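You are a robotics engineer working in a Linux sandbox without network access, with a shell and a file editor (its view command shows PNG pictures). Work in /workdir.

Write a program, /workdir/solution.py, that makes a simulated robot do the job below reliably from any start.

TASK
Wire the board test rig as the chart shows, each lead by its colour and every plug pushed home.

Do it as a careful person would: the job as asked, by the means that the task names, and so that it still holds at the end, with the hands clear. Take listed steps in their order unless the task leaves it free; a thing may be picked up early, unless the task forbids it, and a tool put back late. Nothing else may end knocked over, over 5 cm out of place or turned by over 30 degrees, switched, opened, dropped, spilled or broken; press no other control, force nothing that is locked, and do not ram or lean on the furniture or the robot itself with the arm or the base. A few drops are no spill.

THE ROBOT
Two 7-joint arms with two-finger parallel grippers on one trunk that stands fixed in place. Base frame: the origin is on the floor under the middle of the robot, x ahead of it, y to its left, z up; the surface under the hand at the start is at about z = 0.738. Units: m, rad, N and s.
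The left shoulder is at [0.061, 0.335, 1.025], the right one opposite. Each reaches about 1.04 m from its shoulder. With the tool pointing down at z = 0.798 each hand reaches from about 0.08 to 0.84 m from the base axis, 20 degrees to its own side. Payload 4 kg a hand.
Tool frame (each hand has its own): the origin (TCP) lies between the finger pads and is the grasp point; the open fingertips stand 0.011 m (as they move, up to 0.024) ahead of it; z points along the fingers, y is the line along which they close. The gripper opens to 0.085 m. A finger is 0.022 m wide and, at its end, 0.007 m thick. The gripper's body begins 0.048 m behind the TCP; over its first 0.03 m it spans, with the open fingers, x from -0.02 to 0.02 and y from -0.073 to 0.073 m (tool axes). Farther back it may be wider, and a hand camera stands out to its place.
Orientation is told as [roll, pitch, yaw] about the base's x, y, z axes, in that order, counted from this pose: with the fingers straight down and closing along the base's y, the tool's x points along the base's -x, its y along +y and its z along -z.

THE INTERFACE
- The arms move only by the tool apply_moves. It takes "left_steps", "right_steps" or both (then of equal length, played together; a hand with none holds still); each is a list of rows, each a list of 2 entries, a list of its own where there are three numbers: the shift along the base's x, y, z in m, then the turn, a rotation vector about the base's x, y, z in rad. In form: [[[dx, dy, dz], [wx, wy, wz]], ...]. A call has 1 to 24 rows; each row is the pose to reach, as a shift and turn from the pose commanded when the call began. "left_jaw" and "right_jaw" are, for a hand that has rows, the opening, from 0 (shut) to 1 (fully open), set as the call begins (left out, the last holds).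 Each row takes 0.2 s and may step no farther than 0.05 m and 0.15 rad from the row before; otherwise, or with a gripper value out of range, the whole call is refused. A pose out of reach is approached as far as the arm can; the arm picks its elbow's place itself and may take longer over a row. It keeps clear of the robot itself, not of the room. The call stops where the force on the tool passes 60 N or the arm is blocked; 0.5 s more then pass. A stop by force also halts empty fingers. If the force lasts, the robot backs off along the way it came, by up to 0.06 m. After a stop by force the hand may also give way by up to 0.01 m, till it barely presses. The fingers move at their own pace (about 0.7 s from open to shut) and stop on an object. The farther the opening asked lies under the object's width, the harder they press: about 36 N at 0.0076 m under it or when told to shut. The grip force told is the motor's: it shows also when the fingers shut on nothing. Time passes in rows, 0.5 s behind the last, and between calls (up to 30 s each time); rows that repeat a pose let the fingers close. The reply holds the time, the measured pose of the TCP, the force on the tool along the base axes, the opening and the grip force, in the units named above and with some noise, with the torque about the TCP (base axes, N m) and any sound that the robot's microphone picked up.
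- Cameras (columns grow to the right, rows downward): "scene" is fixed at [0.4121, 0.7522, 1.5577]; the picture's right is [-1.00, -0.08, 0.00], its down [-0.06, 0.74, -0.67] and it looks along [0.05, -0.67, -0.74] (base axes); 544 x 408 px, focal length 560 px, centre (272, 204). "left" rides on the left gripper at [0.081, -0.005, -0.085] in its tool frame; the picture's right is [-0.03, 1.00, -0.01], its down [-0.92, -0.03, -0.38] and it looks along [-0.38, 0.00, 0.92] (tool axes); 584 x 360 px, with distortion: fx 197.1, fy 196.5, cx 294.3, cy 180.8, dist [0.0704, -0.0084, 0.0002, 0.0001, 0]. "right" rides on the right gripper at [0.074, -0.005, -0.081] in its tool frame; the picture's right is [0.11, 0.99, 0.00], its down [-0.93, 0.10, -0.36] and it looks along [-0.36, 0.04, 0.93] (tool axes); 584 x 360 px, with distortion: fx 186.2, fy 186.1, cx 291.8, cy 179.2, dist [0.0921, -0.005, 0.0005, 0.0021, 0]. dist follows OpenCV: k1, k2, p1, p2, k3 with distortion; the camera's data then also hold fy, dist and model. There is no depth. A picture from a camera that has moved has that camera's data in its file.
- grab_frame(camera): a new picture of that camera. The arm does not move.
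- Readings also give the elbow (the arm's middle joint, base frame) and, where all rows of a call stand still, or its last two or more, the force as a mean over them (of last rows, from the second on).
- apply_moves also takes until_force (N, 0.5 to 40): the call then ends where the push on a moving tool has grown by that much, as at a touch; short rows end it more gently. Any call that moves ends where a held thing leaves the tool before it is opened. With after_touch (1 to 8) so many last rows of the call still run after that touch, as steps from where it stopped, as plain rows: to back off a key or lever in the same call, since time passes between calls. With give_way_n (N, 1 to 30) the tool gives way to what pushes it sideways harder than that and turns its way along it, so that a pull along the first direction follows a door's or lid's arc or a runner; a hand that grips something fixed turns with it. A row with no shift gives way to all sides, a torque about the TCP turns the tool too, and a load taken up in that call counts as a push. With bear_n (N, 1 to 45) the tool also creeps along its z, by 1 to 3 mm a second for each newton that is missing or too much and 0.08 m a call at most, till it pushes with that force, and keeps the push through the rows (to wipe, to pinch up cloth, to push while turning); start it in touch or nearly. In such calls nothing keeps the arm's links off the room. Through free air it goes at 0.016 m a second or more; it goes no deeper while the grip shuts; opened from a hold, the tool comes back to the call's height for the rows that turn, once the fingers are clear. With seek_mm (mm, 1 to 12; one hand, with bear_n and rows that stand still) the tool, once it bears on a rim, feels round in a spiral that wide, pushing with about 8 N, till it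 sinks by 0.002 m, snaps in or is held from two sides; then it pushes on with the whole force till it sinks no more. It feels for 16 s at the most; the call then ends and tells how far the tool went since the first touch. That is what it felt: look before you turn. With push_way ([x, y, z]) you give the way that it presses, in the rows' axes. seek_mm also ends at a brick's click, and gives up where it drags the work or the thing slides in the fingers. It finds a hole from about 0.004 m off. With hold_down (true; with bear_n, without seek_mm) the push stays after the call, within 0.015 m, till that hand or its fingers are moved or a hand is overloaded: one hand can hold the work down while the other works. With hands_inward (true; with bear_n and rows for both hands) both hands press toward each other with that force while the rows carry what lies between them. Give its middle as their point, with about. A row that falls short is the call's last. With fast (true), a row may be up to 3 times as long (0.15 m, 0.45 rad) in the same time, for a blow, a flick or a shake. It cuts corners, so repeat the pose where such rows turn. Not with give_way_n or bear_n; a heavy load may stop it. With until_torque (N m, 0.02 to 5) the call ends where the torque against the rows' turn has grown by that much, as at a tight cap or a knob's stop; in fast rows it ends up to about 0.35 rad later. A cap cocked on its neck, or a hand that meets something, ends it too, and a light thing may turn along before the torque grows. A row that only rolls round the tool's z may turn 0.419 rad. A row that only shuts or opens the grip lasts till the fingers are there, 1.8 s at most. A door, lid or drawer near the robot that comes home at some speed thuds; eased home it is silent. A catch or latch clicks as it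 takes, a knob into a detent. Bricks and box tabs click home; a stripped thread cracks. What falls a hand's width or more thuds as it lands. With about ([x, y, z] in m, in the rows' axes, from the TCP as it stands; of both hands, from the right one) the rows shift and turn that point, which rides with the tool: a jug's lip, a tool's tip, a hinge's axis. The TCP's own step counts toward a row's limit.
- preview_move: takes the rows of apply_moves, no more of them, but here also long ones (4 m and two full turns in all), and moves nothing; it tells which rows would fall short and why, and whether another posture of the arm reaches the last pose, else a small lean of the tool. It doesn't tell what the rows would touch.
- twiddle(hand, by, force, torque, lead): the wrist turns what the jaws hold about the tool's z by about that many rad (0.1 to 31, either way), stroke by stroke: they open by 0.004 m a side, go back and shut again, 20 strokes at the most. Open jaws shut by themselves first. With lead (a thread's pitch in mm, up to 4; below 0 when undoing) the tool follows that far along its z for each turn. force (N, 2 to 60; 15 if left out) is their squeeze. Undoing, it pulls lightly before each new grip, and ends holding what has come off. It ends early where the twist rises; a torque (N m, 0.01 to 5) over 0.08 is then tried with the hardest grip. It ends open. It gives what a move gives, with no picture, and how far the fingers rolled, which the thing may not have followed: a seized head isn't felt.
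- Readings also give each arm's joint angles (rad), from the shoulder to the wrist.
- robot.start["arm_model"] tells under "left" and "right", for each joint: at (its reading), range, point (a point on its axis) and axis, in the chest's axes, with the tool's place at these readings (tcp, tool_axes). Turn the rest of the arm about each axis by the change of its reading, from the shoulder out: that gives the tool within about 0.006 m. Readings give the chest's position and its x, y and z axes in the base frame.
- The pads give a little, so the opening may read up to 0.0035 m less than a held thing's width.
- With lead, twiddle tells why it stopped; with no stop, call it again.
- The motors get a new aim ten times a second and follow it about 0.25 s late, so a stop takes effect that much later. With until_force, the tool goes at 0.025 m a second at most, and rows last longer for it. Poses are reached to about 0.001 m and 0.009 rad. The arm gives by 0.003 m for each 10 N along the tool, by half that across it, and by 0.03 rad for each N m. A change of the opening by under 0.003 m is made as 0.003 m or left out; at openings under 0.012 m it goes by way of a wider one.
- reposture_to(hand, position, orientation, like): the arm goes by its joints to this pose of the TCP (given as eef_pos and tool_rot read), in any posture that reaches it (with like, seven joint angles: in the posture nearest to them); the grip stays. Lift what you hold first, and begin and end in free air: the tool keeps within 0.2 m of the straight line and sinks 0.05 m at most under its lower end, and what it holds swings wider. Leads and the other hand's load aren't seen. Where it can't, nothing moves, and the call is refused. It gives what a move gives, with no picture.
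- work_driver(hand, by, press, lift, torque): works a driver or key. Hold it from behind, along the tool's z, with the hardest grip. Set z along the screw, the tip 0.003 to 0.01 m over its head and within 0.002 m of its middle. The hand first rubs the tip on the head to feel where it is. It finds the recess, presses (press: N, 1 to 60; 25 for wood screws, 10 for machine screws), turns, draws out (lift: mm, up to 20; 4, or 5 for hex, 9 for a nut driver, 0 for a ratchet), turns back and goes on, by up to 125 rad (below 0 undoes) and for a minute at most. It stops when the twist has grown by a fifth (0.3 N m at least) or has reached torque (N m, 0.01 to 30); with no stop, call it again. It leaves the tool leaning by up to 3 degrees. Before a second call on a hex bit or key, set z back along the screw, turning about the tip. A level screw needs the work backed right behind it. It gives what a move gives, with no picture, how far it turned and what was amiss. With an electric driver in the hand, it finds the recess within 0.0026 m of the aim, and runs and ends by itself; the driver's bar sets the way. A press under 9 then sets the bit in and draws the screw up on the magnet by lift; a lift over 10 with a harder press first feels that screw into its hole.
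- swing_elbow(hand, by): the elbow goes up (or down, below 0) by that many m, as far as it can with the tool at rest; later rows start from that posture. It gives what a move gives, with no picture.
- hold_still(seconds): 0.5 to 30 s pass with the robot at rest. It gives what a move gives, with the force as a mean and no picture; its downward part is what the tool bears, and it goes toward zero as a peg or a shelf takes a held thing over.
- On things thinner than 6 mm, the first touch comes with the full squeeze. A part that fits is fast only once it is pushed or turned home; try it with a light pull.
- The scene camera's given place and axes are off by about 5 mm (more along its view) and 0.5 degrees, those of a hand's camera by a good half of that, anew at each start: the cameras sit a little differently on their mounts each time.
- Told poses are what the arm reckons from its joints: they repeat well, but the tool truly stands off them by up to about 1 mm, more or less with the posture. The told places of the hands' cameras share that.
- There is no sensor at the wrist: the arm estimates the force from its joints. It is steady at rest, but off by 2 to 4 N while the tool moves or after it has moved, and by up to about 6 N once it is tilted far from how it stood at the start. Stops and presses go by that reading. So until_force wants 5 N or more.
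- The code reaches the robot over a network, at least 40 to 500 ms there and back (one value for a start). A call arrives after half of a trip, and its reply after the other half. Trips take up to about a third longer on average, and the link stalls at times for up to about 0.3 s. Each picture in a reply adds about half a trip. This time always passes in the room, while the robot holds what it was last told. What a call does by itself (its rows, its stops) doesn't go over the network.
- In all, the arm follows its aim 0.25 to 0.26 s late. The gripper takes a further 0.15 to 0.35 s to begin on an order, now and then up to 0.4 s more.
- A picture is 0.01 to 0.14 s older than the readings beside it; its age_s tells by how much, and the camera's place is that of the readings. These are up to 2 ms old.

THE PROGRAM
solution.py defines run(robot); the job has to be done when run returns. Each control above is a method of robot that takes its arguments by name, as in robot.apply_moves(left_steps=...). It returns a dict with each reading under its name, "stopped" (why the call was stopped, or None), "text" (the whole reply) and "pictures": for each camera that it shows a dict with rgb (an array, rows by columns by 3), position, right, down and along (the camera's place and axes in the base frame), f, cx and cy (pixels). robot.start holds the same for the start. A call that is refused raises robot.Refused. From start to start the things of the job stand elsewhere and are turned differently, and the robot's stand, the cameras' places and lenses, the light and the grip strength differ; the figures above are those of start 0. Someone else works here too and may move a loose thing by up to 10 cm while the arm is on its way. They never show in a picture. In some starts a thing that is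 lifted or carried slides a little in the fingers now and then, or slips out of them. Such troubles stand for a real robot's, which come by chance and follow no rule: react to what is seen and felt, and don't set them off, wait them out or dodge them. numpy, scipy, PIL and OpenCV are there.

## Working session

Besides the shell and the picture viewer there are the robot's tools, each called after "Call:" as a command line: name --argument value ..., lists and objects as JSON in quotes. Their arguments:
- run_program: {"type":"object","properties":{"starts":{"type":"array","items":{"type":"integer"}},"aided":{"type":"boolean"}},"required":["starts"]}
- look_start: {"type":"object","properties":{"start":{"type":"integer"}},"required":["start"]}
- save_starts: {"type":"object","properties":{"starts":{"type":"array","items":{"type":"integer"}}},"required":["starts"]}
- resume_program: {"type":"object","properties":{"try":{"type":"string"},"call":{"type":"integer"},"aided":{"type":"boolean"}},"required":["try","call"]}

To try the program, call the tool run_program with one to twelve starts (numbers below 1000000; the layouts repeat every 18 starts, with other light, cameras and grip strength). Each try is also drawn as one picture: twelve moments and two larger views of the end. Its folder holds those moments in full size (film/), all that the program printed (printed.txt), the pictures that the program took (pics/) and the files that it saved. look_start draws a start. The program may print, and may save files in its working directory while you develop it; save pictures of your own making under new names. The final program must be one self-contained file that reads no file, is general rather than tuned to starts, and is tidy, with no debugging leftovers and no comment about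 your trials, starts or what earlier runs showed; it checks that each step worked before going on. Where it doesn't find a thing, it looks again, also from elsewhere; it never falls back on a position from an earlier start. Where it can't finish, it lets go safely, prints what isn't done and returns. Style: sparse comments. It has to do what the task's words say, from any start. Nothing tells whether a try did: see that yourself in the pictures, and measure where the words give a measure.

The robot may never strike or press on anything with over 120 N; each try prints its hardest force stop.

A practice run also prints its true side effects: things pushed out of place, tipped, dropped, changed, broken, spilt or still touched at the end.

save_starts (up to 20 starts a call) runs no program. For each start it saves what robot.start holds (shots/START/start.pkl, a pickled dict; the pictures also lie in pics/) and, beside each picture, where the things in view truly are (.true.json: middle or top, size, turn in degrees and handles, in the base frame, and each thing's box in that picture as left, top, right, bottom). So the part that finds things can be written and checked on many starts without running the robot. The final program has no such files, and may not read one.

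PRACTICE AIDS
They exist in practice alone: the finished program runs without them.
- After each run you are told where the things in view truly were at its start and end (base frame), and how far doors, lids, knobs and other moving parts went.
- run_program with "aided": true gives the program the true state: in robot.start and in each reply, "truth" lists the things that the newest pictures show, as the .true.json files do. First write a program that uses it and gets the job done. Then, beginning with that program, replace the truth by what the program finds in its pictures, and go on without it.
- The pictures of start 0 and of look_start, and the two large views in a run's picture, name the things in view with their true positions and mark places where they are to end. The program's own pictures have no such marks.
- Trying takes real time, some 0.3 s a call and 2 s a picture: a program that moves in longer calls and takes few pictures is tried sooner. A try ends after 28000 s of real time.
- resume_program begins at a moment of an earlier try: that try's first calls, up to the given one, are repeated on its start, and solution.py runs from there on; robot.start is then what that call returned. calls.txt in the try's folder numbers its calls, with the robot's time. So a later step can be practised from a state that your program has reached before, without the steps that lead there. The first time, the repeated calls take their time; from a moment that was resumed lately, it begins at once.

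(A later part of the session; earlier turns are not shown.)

```bash
cd /workdir; ls; ls runs; wc -l src/*.py exp/*.py
```

```text
__pycache__
build.sh
cal0.pkl
crop.py
dev.py
exp
mont.py
pics
rigs.pkl
runs
shots
solution.py
src
start0
t1.py
t2.py
t3.py
t4.py
t5.py
t6.py
t7.py
tmp
vw.py
002_start0
003_start0
004_start0
005_start0
006_start0
007_start0
008_start0
009_start0
010_start0
011_start0
012_start0
013_start0
014_start8
015_start0
   94 src/a_geom.py
  144 src/b_rig.py
   74 src/c_arm.py
  270 src/d_motion.py
   65 exp/base.py
   27 exp/dbg.py
   22 exp/e1.py
   17 exp/e2.py
  713 total
```

```bash
cd /workdir; cat src/a_geom.py src/b_rig.py src/c_arm.py
```

```text
from collections import namedtuple

import cv2
import numpy as np
from scipy import ndimage
from scipy.optimize import least_squares, minimize
from scipy.spatial.transform import Rotation

DOWN = np.diag([-1.0, 1.0, -1.0])
UP = np.array([0.0, 0.0, 1.0])
HANDS = ("left", "right")


def unit(v):
    v = np.asarray(v, float)
    return v / max(np.linalg.norm(v), 1e-12)


def rot(vec):
    return cv2.Rodrigues(np.asarray(vec, float))[0]


def rot_z(angle):
    return rot([0, 0, angle])


def rot_y(angle):
    return rot([0, angle, 0])


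def rotvec(matrix):
    return Rotation.from_matrix(matrix).as_rotvec()


def wrap(angle):
    return (angle + np.pi) % (2 * np.pi) - np.pi


class Frame:
    """An upright frame: its origin and its turn about the vertical."""

    def __init__(self, x, y, z, yaw):
        self.centre, self.yaw, self.axes = np.array([x, y, z]), yaw, rot_z(yaw)

    def world(self, local):
        return np.asarray(local, float) @ self.axes.T + self.centre

    def local(self, points):
        return (np.asarray(points, float) - self.centre) @ self.axes


class View:
    """A picture with its camera's pose and lens."""

    def __init__(self, data):
        self.rgb = np.ascontiguousarray(data["rgb"])
        self.pos = np.array(data["position"], float)
        u, _, vt = np.linalg.svd(np.column_stack([data["right"], data["down"], data["along"]]))
        self.axes = u @ vt
        self.f = np.array([data["f"], data.get("fy", data["f"])], float)
        self.c = np.array([data["cx"], data["cy"]], float)
        self.dist = np.array(data.get("dist", np.zeros(5)), float)

    def project(self, points):
        q = (np.asarray(points, float) - self.pos) @ self.axes
        z = np.maximum(q[..., 2], 1e-4)
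        x, y = q[..., 0] / z, q[..., 1] / z
        r2 = np.minimum(x * x + y * y, 3.2)
        k1, k2, p1, p2, k3 = self.dist
        gain = 1 + r2 * (k1 + r2 * (k2 + r2 * k3))
        u = x * gain + 2 * p1 * x * y + p2 * (r2 + 2 * x * x)
        v = y * gain + p1 * (r2 + 2 * y * y) + 2 * p2 * x * y
        return np.stack([u, v], -1) * self.f + self.c

    def rays(self, pixels):
        pixels = np.asarray(pixels, float)
        matrix = np.array([[self.f[0], 0, self.c[0]], [0, self.f[1], self.c[1]], [0, 0, 1]])
        flat = cv2.undistortPointsIter(pixels.reshape(-1, 1, 2), matrix, self.dist, None, None,
                                       (cv2.TERM_CRITERIA_COUNT, 20, 0))[:, 0]
        rays = np.column_stack([flat, np.ones(len(flat))]) @ self.axes.T
        rays /= np.linalg.norm(rays, axis=1, keepdims=True)
        return rays.reshape(pixels.shape[:-1] + (3,))

    def on_plane(self, pixels, z):
        rays = self.rays(pixels)
        return self.pos + rays * ((z - self.pos[2]) / np.minimum(rays[..., 2:], -1e-6))

    def sample(self, points, image=None):
        """The picture's values at a grid of points in the room, and where it shows them."""
        image = self.rgb if image is None else image
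        uv = np.clip(self.project(points), -9, 9999).astype(np.float32)
        h, w = image.shape[:2]
        seen = (uv[..., 0] >= 0) & (uv[..., 0] <= w - 1) & (uv[..., 1] >= 0) & (uv[..., 1] <= h - 1)
        return cv2.remap(image, uv, None, cv2.INTER_LINEAR, borderMode=cv2.BORDER_REPLICATE), seen
from a_geom import *

# The rig in its own frame (mm): x away from the reader of its labels, y to the left.
MODULES = {
    "adapter": ((18, 100, 72, 170), (60, 60, 66)),
    "regulator": ((18, 100, -72, 60), (185, 187, 192)),
    "ammeter": ((18, 100, -170, -84), (190, 165, 55)),
    "flasher": ((-100, -6, 104, 170), (70, 100, 170)),
    "jig": ((-100, -6, -72, 92), (75, 125, 110)),
    "voltmeter": ((-100, -6, -170, -84), (200, 105, 70)),
}
RED, BLACK, GREY, WHITE = (185, 55, 55), (45, 45, 48), (135, 138, 150), (230, 230, 235)
# Socket: place, module, ring colour, ring radius.
SOCKETS = {
    "DC OUT": ((48, 122), "adapter", GREY, 7.1),
    "DC IN": ((42, 38), "regulator", GREY, 7.1),
    "REGULATOR +": ((42, -6), "regulator", RED, 7.1),
    "REGULATOR -": ((42, -50), "regulator", BLACK, 7.1),
    "AMMETER IN": ((42, -107), "ammeter", RED, 7.1),
    "AMMETER OUT": ((42, -149), "ammeter", RED, 7.1),
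    "FLASHER USB": ((-60, 138), "flasher", WHITE, 9.4),
    "JIG USB": ((-78, 68), "jig", WHITE, 7.1),
    "BAT -": ((-38, -6), "jig", BLACK, 7.1),
    "BAT +": ((-38, -50), "jig", RED, 7.1),
    "TEST -": ((-80, -6), "jig", BLACK, 7.1),
    "TEST +": ((-80, -50), "jig", RED, 7.1),
    "VOLTMETER -": ((-80, -107), "voltmeter", BLACK, 7.1),
    "VOLTMETER +": ((-80, -149), "voltmeter", RED, 7.1),
}
RIG_HEIGHT = 0.050
NOMINAL_TABLE = 0.738


class Rig(Frame):
    """The rig's frame lies in the middle of its modules' tops."""

    def __init__(self, x, y, z, yaw):
        super().__init__(x, y, z, yaw)
        self.top, self.table = z, z - RIG_HEIGHT

    def socket(self, name):
        return self.world([*np.divide(SOCKETS[name][0], 1000), 0])


def plane_grid(centre, half_x, half_y, step, yaw=0.0):
    u = np.arange(-round(half_x / step), round(half_x / step) + 1) * step
    v = np.arange(-round(half_y / step), round(half_y / step) + 1) * step
    grid = np.stack(np.broadcast_arrays(u[:, None], v[None], 0.0), -1)
    return grid @ rot_z(yaw).T + centre


def log_colour(rgb):
    """Log brightness and two log colour differences."""
    r, g, b = np.moveaxis(np.log(np.asarray(rgb, np.float32) + 12), -1, 0)
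    return np.stack([(r + g + b) / 3, r - g, (r + g) / 2 - b], -1)


def spot_rig(view):
    """Coarse pose of the rig from the colours of its modules, with a score up to 1."""
    step, z = 0.005, NOMINAL_TABLE + RIG_HEIGHT
    want = log_colour([colour for _, colour in MODULES.values()])
    want -= want.mean(0)
    best = (0.0, None)
    for yaw in np.radians(np.arange(-75, 76, 2.0)):
        grid = plane_grid(np.array([0.5, 0, z]), 0.36, 0.5, step, yaw)
        rgb, seen = view.sample(grid)
        image = log_colour(rgb)
        means, spread, inside = [], 0, 1
        for (x0, x1, y0, y1), _ in MODULES.values():
            size = (int((y1 - y0) / 1000 / step) | 1, int((x1 - x0) / 1000 / step) | 1)
            shift = (-round((x0 + x1) / 2000 / step), -round((y0 + y1) / 2000 / step))
            mean = cv2.blur(image, size)
            means.append(np.roll(mean, shift, (0, 1)))
            spread = spread + np.roll((cv2.blur(image ** 2, size) - mean ** 2).sum(-1), shift, (0, 1))
            inside = inside * np.roll(seen, shift, (0, 1))
        means = np.array(means) - np.mean(means, 0)
        energy = ((means ** 2).sum((0, 3)) + spread + 0.02) * (want ** 2).sum()
        score = inside * np.einsum("mijc,mc->ij", means, want) / np.sqrt(energy)
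        at = np.unravel_index(score.argmax(), score.shape)
        if score[at] > best[0]:
            best = (score[at], Rig(*grid[at], yaw))
    return best


def peak(score):
    """Place of a map's highest value, finer than its cells, and that value."""
    i, j = np.unravel_index(score.argmax(), score.shape)
    if not (0 < i < score.shape[0] - 1 and 0 < j < score.shape[1] - 1):
        return np.array([i, j], float), -1.0
    fine = [0.5 * (a - c) / min(a - 2 * b + c, -1e-9) for a, b, c in (score[i - 1:i + 2, j], score[i, j - 1:j + 2])]
    return np.array([i, j]) + fine, score[i, j]


def find_ring(view, rig, name, reach):
    """Where a socket's ring shows in the plane of the tops, and how well it matches."""
    _, module, colour, radius = SOCKETS[name]
    step = 0.0003
    half = round((radius + 3.2) / 1000 / step)
    size = half * step + reach
    grid = plane_grid(rig.socket(name), size, size, step)
    rgb, seen = view.sample(grid)
    if seen.mean() < 0.8:
        return rig.socket(name), -1.0
    image = rgb.astype(np.float32) @ unit(np.subtract(colour, MODULES[module][1])).astype(np.float32)
    off = np.abs(np.hypot(*np.mgrid[-half:half + 1, -half:half + 1]) * step * 1000 - radius)
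    ring = np.exp(-0.5 * (off / 1.3) ** 2).astype(np.float32)
    score = cv2.matchTemplate(image, ring, cv2.TM_CCOEFF_NORMED, mask=(off < 2.8).astype(np.float32))
    at, value = peak(np.nan_to_num(score, nan=0, posinf=0, neginf=0))
    return grid[half, half] + [*(at * step), 0], value


def find_rings(view, rig, reach):
    """Pixels of the sockets that show clearly."""
    found = {}
    for name in SOCKETS:
        point, score = find_ring(view, rig, name, reach)
        if score > 0.6:
            found[name] = view.project(point)
    return found


def corrected(view, mount):
    """The view with its camera shifted and turned on its mount, in the camera's own axes."""
    other = object.__new__(View)
    other.__dict__.update(view.__dict__, pos=view.pos + view.axes @ mount[:3], axes=view.axes @ rot(mount[3:]))
    return other


def adjust(rig, shots):
    """Fits the rig's pose and both cameras' mounts to the rings in (hand, view, rings) shots."""
    def unpack(x):
        return Rig(*x[:4]), dict(zip(HANDS, x[4:16].reshape(2, 6))), x[16:].reshape(-1, 6)

    def residuals(x):
        fit, mounts, play = unpack(x)
        out = [(x[4:16].reshape(2, 6) / [0.004, 0.004, 0.005, 0.006, 0.006, 0.006]).ravel() * 0.3,
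               (play / [0.0004, 0.0004, 0.0004, 0.001, 0.001, 0.001]).ravel() * 0.3]
        for (hand, view, rings), extra in zip(shots, play):
            points = np.array([fit.socket(name) for name in rings])
            out.append((corrected(view, mounts[hand] + extra).project(points) - list(rings.values())).ravel())
        return np.concatenate(out)

    start = np.concatenate([rig.centre, [rig.yaw], np.zeros(12 + 6 * len(shots))])
    return unpack(least_squares(residuals, start, loss="soft_l1", f_scale=0.5, x_scale=0.001).x)
from b_rig import *


def tool_axes(yaw, pitch=0.0):
    """Tool turned by yaw from the start pose, then leant; with pitch over 0 its camera is uppermost."""
    return rot_z(yaw) @ rot_y(pitch) @ DOWN


def turns(axis, angles):
    """Rotation matrices about one axis for many angles."""
    k = np.cross(np.eye(3), axis)
    angles = np.asarray(angles)[..., None, None]
    return np.eye(3) + np.sin(angles) * k + (1 - np.cos(angles)) * (k @ k)


class Arm:
    """Kinematics of one arm, for many postures at once."""

    def __init__(self, model, chest):
        self.limits = np.array(model["range"])
        self.points = np.array(model["point"] + [model["tcp"]]) + chest
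        self.hinges = np.array([unit(a) for a in model["axis"]])
        self.tool = np.array(model["tool_axes"]).T
        points, hinges, tool = self.forward(-np.array([model["at"]]))
        self.points, self.hinges, self.tool = points[0], hinges[0], tool[0]
        self.signs = np.sign(self.hinges.sum(1))
        self.shoulder = self.points[1]
        self.upper, self.fore, self.hand = np.diff(self.points[1::2, 2])

    def forward(self, q):
        """The joints' places and the TCP, the joints' axes, and the tool's axes."""
        turn = np.broadcast_to(np.eye(3), (len(q), 3, 3))
        points, hinges = [np.broadcast_to(self.points[0], (len(q), 3))], []
        for j in range(7):
            hinges.append(turn @ self.hinges[j])
            turn = turn @ turns(self.hinges[j], q[:, j])
            points.append(points[-1] + turn @ (self.points[j + 1] - self.points[j]))
        return np.stack(points, 1), np.stack(hinges, 1), turn @ self.tool

    def settle(self, q, pos, axes, rounds=4):
        """The nearest postures that reach the pose, and which of them got there."""
        for _ in range(rounds):
            points, hinges, tool = self.forward(q)
            twist = 0.5 * np.cross(tool, np.broadcast_to(axes, tool.shape), axis=1).sum(2)
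            error = np.concatenate([pos - points[:, 7], 0.3 * twist], 1)
            jac = np.concatenate([np.cross(hinges, points[:, 7:] - points[:, :7]), 0.3 * hinges], 2)
            gram = jac.transpose(0, 2, 1) @ jac + 1e-4 * np.eye(6)
            q = q + np.clip((jac @ np.linalg.solve(gram, error[..., None]))[..., 0], -0.4, 0.4)
        return q, np.linalg.norm(error, axis=1) < 0.003

    def inverse(self, pos, axes):
        """Postures within the joints' ranges that reach the pose, with the elbow all round."""
        span = pos - self.hand * axes[:, 2] - self.shoulder
        d = np.linalg.norm(span)
        along = (d * d + self.upper ** 2 - self.fore ** 2) / (2 * d)
        if not 0.24 < d < self.upper + self.fore - 0.004:
            return np.empty((0, 7))
        side = unit(np.cross(UP, span))
        swing = np.radians(np.arange(-105, 106, 15.0))[:, None]
        elbow = span / d * along + np.sqrt(self.upper ** 2 - along ** 2) * (
            np.cos(swing) * np.cross(span / d, side) + np.sin(swing) * side)
        elbow, flips = np.tile(elbow, (4, 1)), np.repeat([[1, 1, 1], [1, 1, -1], [-1, 1, 1], [-1, 1, -1]], len(swing), 0)
        turn, angles = np.broadcast_to(np.eye(3), (len(elbow), 3, 3)), []
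        for link, flip in zip((elbow, span - elbow, np.broadcast_to(axes[:, 2], elbow.shape)), flips.T):
            x, y, z = np.einsum("nij,ni->jn", turn, link)
            angles += [np.arctan2(y * flip, x * flip), flip * np.arctan2(np.hypot(x, y), z)]
            turn = turn @ turns(UP, angles[-2]) @ turns([0, 1.0, 0], angles[-1])
        rest = turn.transpose(0, 2, 1) @ axes @ self.tool.T
        q = np.column_stack(angles + [np.arctan2(rest[:, 1, 0], rest[:, 0, 0])]) * self.signs
        q, reached = self.settle(q[self.slack(q) > 0], pos, axes, 3)
        return q[reached & (self.slack(q) > 0.02)]

    def slack(self, q):
        return np.minimum(q - self.limits[:, 0], self.limits[:, 1] - q).min(-1)
```

```bash
cd /workdir; cat src/d_motion.py; cat exp/dbg.py exp/e1.py; cat dev.py build.sh
```

```text
from c_arm import *

FULL_OPENING = 0.085
FINGER_END, FINGER_HALF = 0.0237, 0.011
CHART_WIDTH, CHART_LENGTH, CHART_LEAN = 0.42, 0.30, np.radians(28)
# Spheres (x, y, z, radius) that cover the hand behind its fingertips, in the tool's axes.
HAND_SPHERES = np.array([
    [0, 0.018, -0.012, 0.012], [0, -0.018, -0.012, 0.012], [0, 0.035, -0.045, 0.02], [0, -0.035, -0.045, 0.02],
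    [0, 0.05, -0.075, 0.022], [0, -0.05, -0.075, 0.022], [0, 0, -0.05, 0.02], [0, 0, -0.095, 0.04],
    [0, 0, -0.135, 0.045], [0, 0, -0.185, 0.047], [0, 0, -0.245, 0.05], [0, 0, -0.31, 0.06],
    [0.084, 0, -0.097, 0.024], [0.055, 0.025, -0.16, 0.028], [0.055, -0.025, -0.16, 0.028], [-0.05, 0, -0.1, 0.022]])
ARM_RADII = np.concatenate([HAND_SPHERES[:, 3], [0.05, 0.05, 0.055, 0.075, 0.07, 0.065, 0.065, 0.07]])

Plan = namedtuple("Plan", "cost hand index path posture end way")


class Trouble(Exception):
    """A step did not work."""


def other(hand):
    return HANDS[1 - HANDS.index(hand)]


def aim_axes(aim):
    """Tool axes of aims given as (x, y, z, yaw, pitch)."""
    aim = np.asarray(aim)
    return turns(UP, aim[..., 3]) @ turns([0, 1.0, 0], aim[..., 4]) @ DOWN


def aim_at(point, held, yaw, pitch):
    """The aim that brings a point given in the tool's axes to a point in the room."""
    return np.array([*(point - tool_axes(yaw, pitch) @ held), yaw, pitch])


def raised(aim, height):
    return np.asarray(aim) + [0, 0, height, 0, 0]


def box_distance(points, half):
    d = np.abs(points) - half
    return np.linalg.norm(np.maximum(d, 0), axis=-1) + np.minimum(d.max(-1), 0)


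def spheres(points, tool):
    hand = points[:, 7, None] + HAND_SPHERES[:, :3] @ tool.transpose(0, 2, 1)
    share = np.array([0.25, 0.5, 0.75, 1])[:, None]
    links = [points[:, a, None] + (points[:, b] - points[:, a])[:, None] * share for a, b in ((5, 3), (3, 1))]
    return np.concatenate([hand] + links, 1)


class Room:
    """What the arms keep clear of. The bench's frame lies at its near right corner, the chart's at its foot."""

    def __init__(self, rig, bench, chart):
        self.rig, self.bench, self.chart = rig, bench, chart
        self.filled = {}

    def distance(self, points):
        rig = self.rig
        local = rig.local(points)
        gaps = [points[..., 2] - rig.table, box_distance(local + [0, 0, 0.05], [0.103, 0.173, 0.05])]
        for name in self.filled:
            gaps.append(box_distance(points - rig.socket(name), [0, 0, 0.035]) - 0.007)
        x, y, z = np.moveaxis(self.chart.local(points), -1, 0)
        face = z * np.sin(CHART_LEAN) - x * np.cos(CHART_LEAN)
        gaps.append(np.maximum.reduce([face, np.abs(y) - CHART_WIDTH / 2, z - 0.27]) - 0.012)
        gaps.append(self.bench.local(points)[..., 1] - 0.03)
        gaps.append(np.hypot(points[..., 0] + 0.03, points[..., 1]) - 0.06)
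        return np.minimum.reduce(gaps)


class Body:
    """The robot's two arms: where they are aimed, and how they get elsewhere."""

    def __init__(self, robot, start):
        self.robot, self.state, self.room = robot, start, None
        self.arms = {h: Arm(start["arm_model"][h], start["chest position"]) for h in HANDS}
        self.mounts = {h: np.zeros(6) for h in HANDS}
        self.told, self.aims = {}, {}
        for hand in HANDS:
            self.resync(hand)

    def pose(self, hand):
        turn = Rotation.from_euler("xyz", self.state[hand + "_tool_rot"]).as_matrix()
        return np.array(self.state[hand + "_eef_pos"]), turn @ DOWN

    def joints(self, hand):
        return np.array(self.state[hand + "_joint angles"])

    def width(self, hand):
        return self.state[hand + "_width"]

    def force(self, hand):
        return np.array(self.state[hand + "_wrist_force"])

    def resync(self, hand):
        pos, axes = self.told[hand] = self.pose(hand)
        yaw = np.arctan2(-axes[0, 1], axes[1, 1])
        self.aims[hand] = np.array([*pos, yaw, np.arctan2(axes[2, 0], -axes[2, 2])])

    def look(self, camera):
        view = View(self.robot.grab_frame(camera=camera)["pictures"][camera])
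        if camera in HANDS:
            view = corrected(view, self.mounts[camera])
            view.tool, view.width = self.pose(camera), self.width(camera)
        return view

    def move(self, hand, *aims, step=0.04, jaw=None, **options):
        """Goes straight from aim to aim; tells whether the hand got there unstopped."""
        rows, last = [], self.aims[hand]
        for aim in aims:
            d = np.asarray(aim) - last
            count = int(max(np.linalg.norm(d[:3]) / step, np.linalg.norm(d[3:]) / 0.13)) + 1
            rows += [last + d * (i + 1) / count for i in range(count)]
            last = rows[-1]
        if jaw is not None:
            options[hand + "_jaw"] = min(jaw / FULL_OPENING, 1.0)
        for chunk in np.array_split(rows, -(-len(rows) // 24)):
            pos, axes = self.told[hand]
            steps = [[(row[:3] - pos).tolist(), rotvec(aim_axes(row) @ axes.T).tolist()] for row in chunk]
            self.state = self.robot.apply_moves(**{hand + "_steps": steps}, **options)
            self.aims[hand], self.told[hand] = chunk[-1], (chunk[-1][:3], aim_axes(chunk[-1]))
            if self.state["stopped"] or "out of reach" in self.state["text"]:
                self.resync(hand)
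                self.aims[hand][3] = chunk[-1][3] + wrap(self.aims[hand][3] - chunk[-1][3])
                return False
        return True

    def shift(self, hand, by, **options):
        return self.move(hand, self.aims[hand] + [*by, 0, 0], **options)

    def grip(self, hand, opening):
        self.shift(hand, [0, 0, 0], jaw=opening)

    def risk(self, hand, q, rival=None):
        """A cost for each posture: small in the open, infinite where it would touch or pass a joint's end."""
        arm = self.arms[hand]
        points, _, tool = arm.forward(q)
        centres = spheres(points, tool)
        gaps = self.room.distance(centres) - ARM_RADII
        near_hand, near_arm = gaps[:, :16].min(1), gaps[:, 16:].min(1)
        if rival is not False:
            rival = self.joints(other(hand)) if rival is None else rival
            others = spheres(*self.arms[other(hand)].forward(rival[None])[::2])[0]
            squares = (centres ** 2).sum(-1)[..., None] + (others ** 2).sum(-1) - 2 * centres @ others.T
            apart = np.sqrt(np.abs(squares)) - ARM_RADII - ARM_RADII[:, None]
            near_arm = np.minimum(near_arm, apart.min((1, 2)) - 0.015)
        slack = arm.slack(q)
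        cost = (np.maximum(1 - near_hand / 0.015, 0) + np.maximum(1 - near_arm / 0.04, 0)
                + np.maximum(1 - slack / 0.2, 0) + np.maximum(1 - q[:, 3] / 0.6, 0))
        return np.where((near_hand < 0) | (near_arm < 0) | (slack < 0), np.inf, cost)

    def simulate(self, hand, q, paths, rival=None):
        """Where the arm's joints end up along each path of aims, the worst risk on it, and their travel."""
        arm, q = self.arms[hand], q.copy()
        worst, travel = np.zeros(len(q)), np.zeros(len(q))
        for begin, end in zip(paths.swapaxes(0, 1), paths.swapaxes(0, 1)[1:]):
            d = end - begin
            counts = (np.maximum(np.linalg.norm(d[:, :3], axis=1) / 0.04, np.linalg.norm(d[:, 3:], axis=1) / 0.2) + 1) // 1
            for i in range(1, int(counts.max()) + 1):
                live = np.flatnonzero(np.isfinite(worst) & (counts >= i))
                if not len(live):
                    break
                aims = begin[live] + d[live] * (i / counts[live, None])
                new, reached = arm.settle(q[live], aims[:, :3], aim_axes(aims))
                jump = np.abs(new - q[live]).max(1)
                cost = self.risk(hand, new, rival) + 4 * np.maximum(jump - 0.35, 0)
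                worst[live] = np.maximum(worst[live], np.where(reached & (jump < 0.7), cost, np.inf))
                travel[live] += jump
                q[live] = new
        return q, worst, travel

    def approaches(self, hand, aim):
        """Ways from the present aim to another: straight or over the top, turning either way round."""
        now, ways = self.aims[hand], []
        turn = wrap(aim[3] - now[3])
        for yaw in (now[3] + turn, now[3] + turn - np.copysign(2 * np.pi, turn)):
            end = np.array([*aim[:3], yaw, aim[4]])
            far = np.linalg.norm(end[:2] - now[:2]) > 0.06 or abs(yaw - now[3]) > 0.6
            height = self.room.rig.top + 0.13 if far else 0
            ways.append([now] + [raised(a, max(height - a[2], 0)) for a in (now, end)] + [end])
        return np.array(ways)

    def plan(self, hand, paths, costs, rival=None):
        """Ranks the postures from which the arm can follow one of the paths: (cost, index, posture, way there)."""
        arm, now = self.arms[hand], self.joints(hand)
        paths = np.array(paths, float)
        firsts, which = np.unique(paths[:, 0], axis=0, return_inverse=True)
        ways = np.concatenate([self.approaches(hand, aim) for aim in firsts])
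        ends, risks, travels = self.simulate(hand, np.tile(now, (len(ways), 1)), ways, rival)
        options = []
        for k, aim in enumerate(firsts):
            starts = [(ends[i], ways[i], 0.5 * risks[i] + 0.08 * travels[i]) for i in (2 * k, 2 * k + 1)]
            postures = arm.inverse(aim[:3], aim_axes(aim))
            starts += [(q, None, 0.5 + 0.5 * risk + 0.2 * np.abs(q - now).max())
                       for q, risk in zip(postures, self.risk(hand, postures, rival))]
            options += [(i, *start) for start in starts if np.isfinite(start[2]) for i in np.flatnonzero(which == k)]
        if not options:
            return []
        index, postures, ways, efforts = zip(*options)
        ends, risks, travels = self.simulate(hand, np.array(postures), paths[list(index)], rival)
        totals = np.take(costs, index) + efforts + risks + 0.05 * travels
        return [Plan(totals[i], hand, index[i], paths[index[i]], postures[i], ends[i], ways[i])
                for i in np.argsort(totals)[:40] if np.isfinite(totals[i])]

    def joint_route(self, hand, goal):
        """Postures to pass on the way to another, such that the hand stays high and clear."""
        arm, now = self.arms[hand], self.joints(hand)
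        ends = arm.forward(np.array([now, goal]))[0][:, 7]
        rng = np.random.default_rng(0)
        vias = (now + goal) / 2 + rng.normal(size=(150, 7)) * np.linspace(0, 1, 150)[:, None] * [1, 0.6, 1, 0.6, 1, 1, 0.5]
        share = np.linspace(0, 1, 13)[1:, None, None]
        q = np.concatenate([now + (vias - now) * share, vias + (goal - vias) * share])
        flat = q.reshape(-1, 7)
        points, _, tool = arm.forward(flat)
        from_ends = np.linalg.norm(points[:, 7, None] - ends, axis=-1)
        floor = np.minimum((ends[:, 2] - 0.012 + 0.5 * from_ends).min(1), self.room.rig.top + 0.12)
        wide = (points[:, 7, 2] < floor) | (points[:, 7, 0] < 0.2) | (np.abs(points[:, 5:, 1]).max(1) > 0.65)
        risks = np.where(wide, np.inf, self.risk(hand, flat)).reshape(q.shape[:2]).max(0)
        totals = risks + 0.3 * (np.abs(vias - now).max(1) + np.abs(goal - vias).max(1)) + np.linspace(0, 0.3, 150)
        best = totals.argmin()
        if not np.isfinite(totals[best]):
            return None
        track = np.concatenate([ends[:1], points[:, 7].reshape(len(q), -1, 3)[:, best]])
        stops = [0]
        while stops[-1] < len(q):
            a = stops[-1]
            b = len(q) if best == 0 or a >= len(share) else len(share)
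            while b > a + 1 and (np.linalg.norm(track[a:b + 1] - np.linspace(track[a], track[b], b + 1 - a), axis=1).max() > 0.12
                                 or track[a:b + 1, 2].min() < min(track[a, 2], track[b, 2]) - 0.03):
                b -= 1
            stops.append(b)
        return q[np.array(stops[1:]) - 1, best]

    def take_up(self, plan):
        """Brings the arm to a plan's first aim in the plan's posture."""
        hand, aim = plan.hand, plan.path[0]
        if plan.way is not None:
            if not self.move(hand, *plan.way[1:]):
                raise Trouble("the %s arm was stopped on its way" % hand)
        else:
            route = self.joint_route(hand, plan.posture)
            if route is None:
                return False
            points, _, tools = self.arms[hand].forward(route)
            points[-1, 7], tools[-1] = aim[:3], aim_axes(aim)
            for q, pos, axes in zip(route, points[:, 7], tools):
                try:
                    self.state = self.robot.reposture_to(
                        hand=hand, position=pos.tolist(), like=q.tolist(),
                        orientation=Rotation.from_matrix(axes @ DOWN).as_euler("xyz").tolist())
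                except self.robot.Refused as refusal:
                    raise Trouble("the %s arm can't change its posture: %s" % (hand, refusal))
                self.resync(hand)
                if self.state["stopped"]:
                    raise Trouble("the %s arm was stopped on its way" % hand)
        self.aims[hand], self.told[hand] = aim.copy(), (aim[:3], aim_axes(aim))
        return True

    def start_best(self, plans):
        for plan in sorted(plans, key=lambda plan: plan.cost):
            if self.take_up(plan):
                return plan
        raise Trouble("no arm can get there")

    def go(self, hand, aims, costs=None):
        """Goes to the best of several aims."""
        costs = np.zeros(len(aims)) if costs is None else costs
        return self.start_best(self.plan(hand, np.array(aims)[:, None], costs))
import pickle,time
np.set_printoptions(precision=4,suppress=True,linewidth=200)
D=np.radians
class Spy:
    """Logs all calls."""
    def __init__(s,robot):
        s.r=robot; s.Refused=robot.Refused; s.calls=[]; s.start=dict(robot.start)
        if 'left_eef_pos' not in s.start: s.start.update(robot.hold_still(seconds=0.5))
        if 'arm_model' not in s.start: s.start['arm_model']=ARM_MODEL
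    def __getattr__(s,name):
        def f(**kw):
            t=time.time(); r=getattr(s.r,name)(**kw); s.calls.append((name,kw,r,time.time()-t)); return r
        return f
    def save(s): pickle.dump(s.calls,open('calls.pkl','wb'))
def show(b,h,tag='',name=None):
    st=b.state
    extra=[l for l in st['text'].split('\n') if not l.startswith(('left_','right_','left joints','right joints','chest','clock','hardest','stops so'))]
    T=[(t['centre'],t['yaw'],t['tilt']) for t in st.get('truth',[]) if name and name in t['name']]
    P,R=b.pose(h)
    print(len(b.robot.calls),tag,P,'e',((P-b.told[h][0])*1000).round(1),'p%.1f'%np.degrees(np.arctan2(R[2,0],-R[2,2])),'F',st[h+'_wrist_force'],'w',st[h+'_width'],*T[:1],*[e[:90] for e in extra])
def body0(robot):
    r=Spy(robot); b=Body(r,r.start)
    b.room=Room(Rig(0.53428,0.00199,0.7882,D(-6.04)),Frame(0.193,-0.576,0.7382,D(-13)),Frame(0.74,-0.043,0.7382,D(-13)))
    b.mounts={'left': np.array([ 0.74, -4.04, -2.85, -2.17,  2.48, -0.39])/1000, 'right': np.array([ 3.88,  0.28,  1.89, -3.07,  4.08,  0.54])/1000}
    return b
CORNER=np.array([-0.011,0,0.0237])
ARM_MODEL= {'left': {'at': [0.16319, 0.58678, -0.49742, 1.23971, 0.2721, 1.37881, 2.50088], 'range': [[-3.05433, 3.05433], [-2.19911, 2.19911], [-3.05433, 3.05433], [0.03491, 2.53073], [-3.05433, 3.05433], [-2.04204, 2.04204], [-3.05433, 3.05433]], 'point': [[0.06, 0.33, -0.1284], [0.0609, 0.3353, 0.0], [0.1769, 0.3227, 0.1752], [0.2884, 0.2986, 0.352], [0.4491, 0.1712, 0.3142], [0.5323, 0.1089, 0.2941], [0.5324, 0.1086, 0.1267]], 'axis': [[0.0, 0.0, -1.0], [0.1624, 0.9867, 0.0], [0.5464, -0.09, 0.8327], [0.5348, 0.8026, -0.2642], [0.7871, -0.5869, -0.1896], [0.5977, 0.8017, -0.0003], [0.0008, -0.001, -1.0]], 'slides': [False, False, False, False, False, False, False], 'tcp':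 [0.5325, 0.1084, -0.0154], 'tool_axes': [[-1.0, 0.0, -0.0008], [0.0, 1.0, -0.001], [0.0008, -0.001, -1.0]]}, 'right': {'at': [0.65939, 0.59027, 1.14843, 1.47131, -0.53896, 1.42506, -2.63911], 'range': [[-3.05433, 3.05433], [-2.19911, 2.19911], [-3.05433, 3.05433], [0.03491, 2.53073], [-3.05433, 3.05433], [-2.04204, 2.04204], [-3.05433, 3.05433]], 'point': [[0.06, -0.33, -0.1284], [0.0633, -0.3342, 0.0], [0.1597, -0.2675, 0.1748], [0.2545, -0.1908, 0.3463], [0.4375, -0.2849, 0.313], [0.5295, -0.3352, 0.2977], [0.5297, -0.335, 0.1302]], 'axis': [[0.0, 0.0, 1.0], [-0.6127, 0.7903, 0.0], [-0.4398, -0.341, -0.8308], [0.3477, 0.7883, -0.5076], [-0.8676, 0.4758, 0.1445], [0.4809, 0.8768, 0.0003], [-0.0008, 0.0001, 1.0]], 'slides': [False, False, False, False, False, False, False], 'tcp': [0.5299, -0.3351, -0.0118], 'tool_axes': [[-1.0, -0.0008, -0.0008], [-0.0008, 1.0, -0.0001], [0.0008, -0.0001, -1.0]]}}
def fetch(b,h,c,head,half,back,sock,yaws,name,th=45):
    rig=b.room.rig; a=rot_z(D(head))[:,0]; yaw=D(head+180); th=D(th)
    g=np.array(c)+a*(half-back); g[2]=rig.table+0.0007
    pick=aim_at(g,CORNER,yaw,th); tip=aim_axes(pick).T@(c+a*half-pick[:3])
    paths=[]
    for y in yaws:
        for k in (0,1):
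            t=wrap(rig.yaw+D(y)-yaw); t-=k*np.copysign(2*np.pi,t)
            ins=aim_at(rig.socket(sock),tip,yaw+t,th-np.pi/2)
            paths.append([raised(pick,0.08),pick,raised(pick,0.15),raised(ins,0.08),raised(ins,0.005),raised(ins,-0.012)])
    t=time.time(); plans=b.plan(h,paths,np.zeros(len(paths))); print('plan',time.time()-t,[(round(p.cost,2),p.index,p.way is None) for p in plans[:3]])
    p=b.start_best(plans).path
    b.move(h,raised(p[1],0.01),jaw=0.028); b.move(h,p[1],step=0.005); b.grip(h,0); show(b,h,'grip',name)
    b.move(h,*p[2:4]); b.move(h,p[4],step=0.02); show(b,h,'hover',name); print(rig.socket(sock),b.joints(h),plans[0].end)
def run(robot):
    b=body0(robot); h='right'
    b.go('left',[[0.45,0.3,0.95,0,0]])
    fetch(b,h,np.array([0.517,-0.289,0.7428]),-14,0.0215,0.036,'REGULATOR -',[0,30,60,90],'black ban')
    b.shift(h,[0,0,-0.012],step=0.003); show(b,h,'in','black ban')
    for f in (10,15,20,28):
        b.move(h,*[b.aims[h]]*10,bear_n=f,push_way=[0,0,-1],give_way_n=2); show(b,h,'bear','black ban')
    b.look(h); b.robot.save()
import sys; sys.path.insert(0,'/workdir/src')
from c_arm import *
import pickle,time
np.set_printoptions(precision=4,suppress=True,linewidth=200)
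D=np.radians
rp,M0=pickle.load(open('/workdir/cal0.pkl','rb')); RIG0=Rig(*rp)
def views(run):
    L=pickle.load(open(f'/workdir/runs/{run}/log.pkl','rb'))
    out=[]
    for l in L:
        (c,p),=l['pictures'].items()
        v=View(p); v=corrected(v,M0[c]) if c in M0 else v; v.l=l; out.append(v)
    return out
def patch(v,c,ex,ey,hx,hy,res=0.0002,tick=0.005):
    a=np.arange(-hx,hx,res); b=np.arange(-hy,hy,res)
    P=np.array(c)+a[None,:,None]*np.array(ex)+b[:,None,None]*np.array(ey)
    im=v.sample(P)[0][...,::-1].copy()
    for k in range(-int(hx/tick),int(hx/tick)+1):
        X=int((k*tick+hx)/res); cv2.line(im,(X,0),(X,8),(255,0,255)); cv2.putText(im,str(round(k*tick*1000)),(X-8,20),0,0.3,(255,255,255))
    for k in range(-int(hy/tick),int(hy/tick)+1):
        Y=int((k*tick+hy)/res); cv2.line(im,(0,Y),(8 if k else 16,Y),(255,0,255))
    return im
def grid(ims,cols,out='/workdir/tmp/a.png'):
    H=max(i.shape[0] for i in ims);W=max(i.shape[1] for i in ims)
    ims=[cv2.copyMakeBorder(i,0,H-i.shape[0]+2,0,W-i.shape[1]+2,0) for i in ims]
    while len(ims)%cols: ims.append(np.zeros_like(ims[0]))
    cv2.imwrite(out,np.vstack([np.hstack(ims[i:i+cols]) for i in range(0,len(ims),cols)]))
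def tri(obs):
    r=least_squares(lambda p:np.concatenate([v.project(p)-uv for v,uv in obs]),obs[0][0].pos+obs[0][0].rays(obs[0][1])*0.3)
    return r.x,np.abs(r.fun).max().round(1)
#!/bin/bash
# build.sh file... : concatenates into solution.py
python3 - "$@" <<'P'
import sys,re
parts=[]
for f in sys.argv[1:]:
    t=open(f).read()
    t=re.sub(r'^from [a-z]_\w+ import \*\n','',t,flags=re.M).strip('\n')
    parts.append(t)
open('/workdir/solution.py','w').write('\n\n\n'.join(parts)+'\n')
P
python3 -m py_compile /workdir/solution.py
```

View /workdir/start0/pics/000_scene.png

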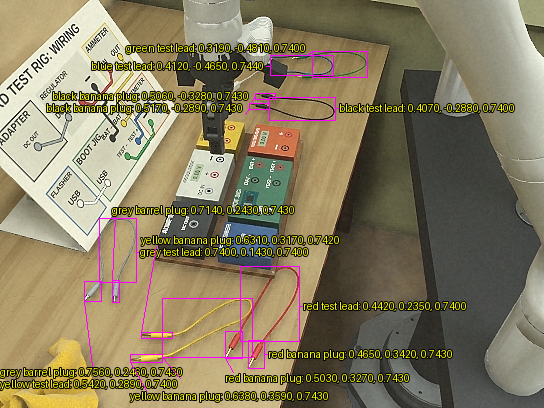

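```bash
cd /workdir; ls runs/015_start0 runs/015_start0/film runs/015_start0/pics; cat runs/015_start0/calls.txt; cat runs/015_start0/printed.txt; ls shots/0 shots/0/pics; cat vw.py crop.py; python3 vw.py tmp/a.png 3 1.2 shots/{0,1,2,3,4,5,6,7,8}/pics/*scene.png
```

```text
runs/015_start0:
calls.pkl
calls.txt
film
film.png
pics
printed.txt
solution.py

runs/015_start0/film:
00_0s.png
01_7s.png
02_7s.png
03_12s.png
04_12s.png
05_23s.png
06_23s.png
07_29s.png
08_29s.png
09_35s.png
10_35s.png
11_38s.png

runs/015_start0/pics:
000_left.json
000_left.png
000_right.json
000_right.png
000_scene.json
000_scene.png
019_right.json
019_right.png
1 2.3 s apply_moves
2 7.2 s reposture_to
3 12.3 s reposture_to
4 14.0 s apply_moves
5 15.4 s apply_moves
6 17.1 s apply_moves
7 22.8 s apply_moves
8 24.4 s apply_moves
9 26.2 s apply_moves
10 29.1 s apply_moves
11 31.9 s apply_moves
12 34.7 s apply_moves
13 37.5 s apply_moves
14 37.8 s grab_frame
plan 0.15627217292785645 [(np.float64(2.56), np.int64(4), True), (np.float64(2.56), np.int64(5), True), (np.float64(2.57), np.int64(7), True)]
6 grip [ 0.4943 -0.2838  0.7634] e [ 0.1 -0.5 -0. ] p44.7 F [-2.7, 1.5, 2.9] w 0.0095 ([0.517, -0.29, 0.743], 80.0, 90)
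8 hover [ 0.5587 -0.0686  0.8374] e [ 0.1  0.2 -0.8] p-45.1 F [-1.9, -1.7, 1.5] w 0.0095 ([0.571, -0.052, 0.814], 54.0, 1)
[ 0.5708 -0.0522  0.7882] [-0.262  0.836 -0.703  2.072  0.257 -0.22  -2.569] [-0.2478  0.8745 -0.684   2.0751  0.2358 -0.2563 -2.5277]
9 in [ 0.5586 -0.0685  0.8283] e [-0.   0.3  2.1] p-45.2 F [-2.2, -1.5, 6.7] w 0.0095 ([0.571, -0.052, 0.804], 54.0, 1)
10 bear [ 0.5589 -0.0682  0.8271] e [0.3 0.6 0.9] p-45.4 F [-2.9, -1.1, 9.9] w 0.0095 ([0.571, -0.052, 0.803], 54.0, 2)
11 bear [ 0.5591 -0.0682  0.8208] e [ 0.5  0.6 -5.4] p-46.6 F [-3.5, -2.0, 15.9] w 0.0095 ([0.571, -0.052, 0.798], 54.0, 3)
12 bear [ 0.559  -0.0684  0.8197] e [ 0.4  0.4 -6.5] p-47.3 F [-2.3, -2.5, 18.5] w 0.0095 ([0.571, -0.052, 0.797], 54.0, 3)
13 bear [ 0.5579 -0.0692  0.8139] e [ -0.7  -0.4 -12.3] p-48.8 F [-3.4, -1.0, 28.3] w 0.0101 ([0.57, -0.052, 0.792], 54.0, 0) heard: snap
shots/0:
pics
start.pkl

shots/0/pics:
000_left.json
000_left.png
000_left.true.json
000_right.json
000_right.png
000_right.true.json
000_scene.json
000_scene.png
000_scene.true.json
import sys,cv2,numpy as np,glob
# usage: vw.py out cols scale files...
out,cols,sc=sys.argv[1],int(sys.argv[2]),float(sys.argv[3])
ims=[]
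for f in sys.argv[4:]:
    im=cv2.imread(f)
    if 'left' in f or 'right' in f: im=im[::-1,::-1]
    im=cv2.resize(im,None,fx=sc,fy=sc,interpolation=cv2.INTER_CUBIC if sc>1 else cv2.INTER_AREA)
    cv2.putText(im,f.split('/')[-1][:-4],(3,12),0,0.45,(255,0,255),1)
    ims.append(im)
H=max(i.shape[0] for i in ims);W=max(i.shape[1] for i in ims)
ims=[cv2.copyMakeBorder(i,0,H-i.shape[0],0,W-i.shape[1],0) for i in ims]
while len(ims)%cols: ims.append(np.zeros_like(ims[0]))
cv2.imwrite(out,np.vstack([np.hstack(ims[i:i+cols]) for i in range(0,len(ims),cols)]))
import sys,cv2,numpy as np
# crop.py out cols scale file:x,y,w,h ... (coordinates in the upright (180 deg turned) picture for hand cameras)
out,cols,sc=sys.argv[1],int(sys.argv[2]),float(sys.argv[3])
ims=[]
for a in sys.argv[4:]:
    f,b=a.split(':'); x,y,w,h=map(int,b.split(','))
    im=cv2.imread(f)
    if 'left' in f or 'right' in f: im=im[::-1,::-1]
    im=cv2.resize(im[y:y+h,x:x+w],None,fx=sc,fy=sc,interpolation=cv2.INTER_CUBIC)
    cv2.putText(im,f.split('/')[-1][:-4],(3,12),0,0.45,(255,0,255),1)
    ims.append(im)
H=max(i.shape[0] for i in ims);W=max(i.shape[1] for i in ims)
ims=[cv2.copyMakeBorder(i,0,H-i.shape[0],0,W-i.shape[1],0) for i in ims]
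while len(ims)%cols: ims.append(np.zeros_like(ims[0]))
cv2.imwrite(out,np.vstack([np.hstack(ims[i:i+cols]) for i in range(0,len(ims),cols)]))
```

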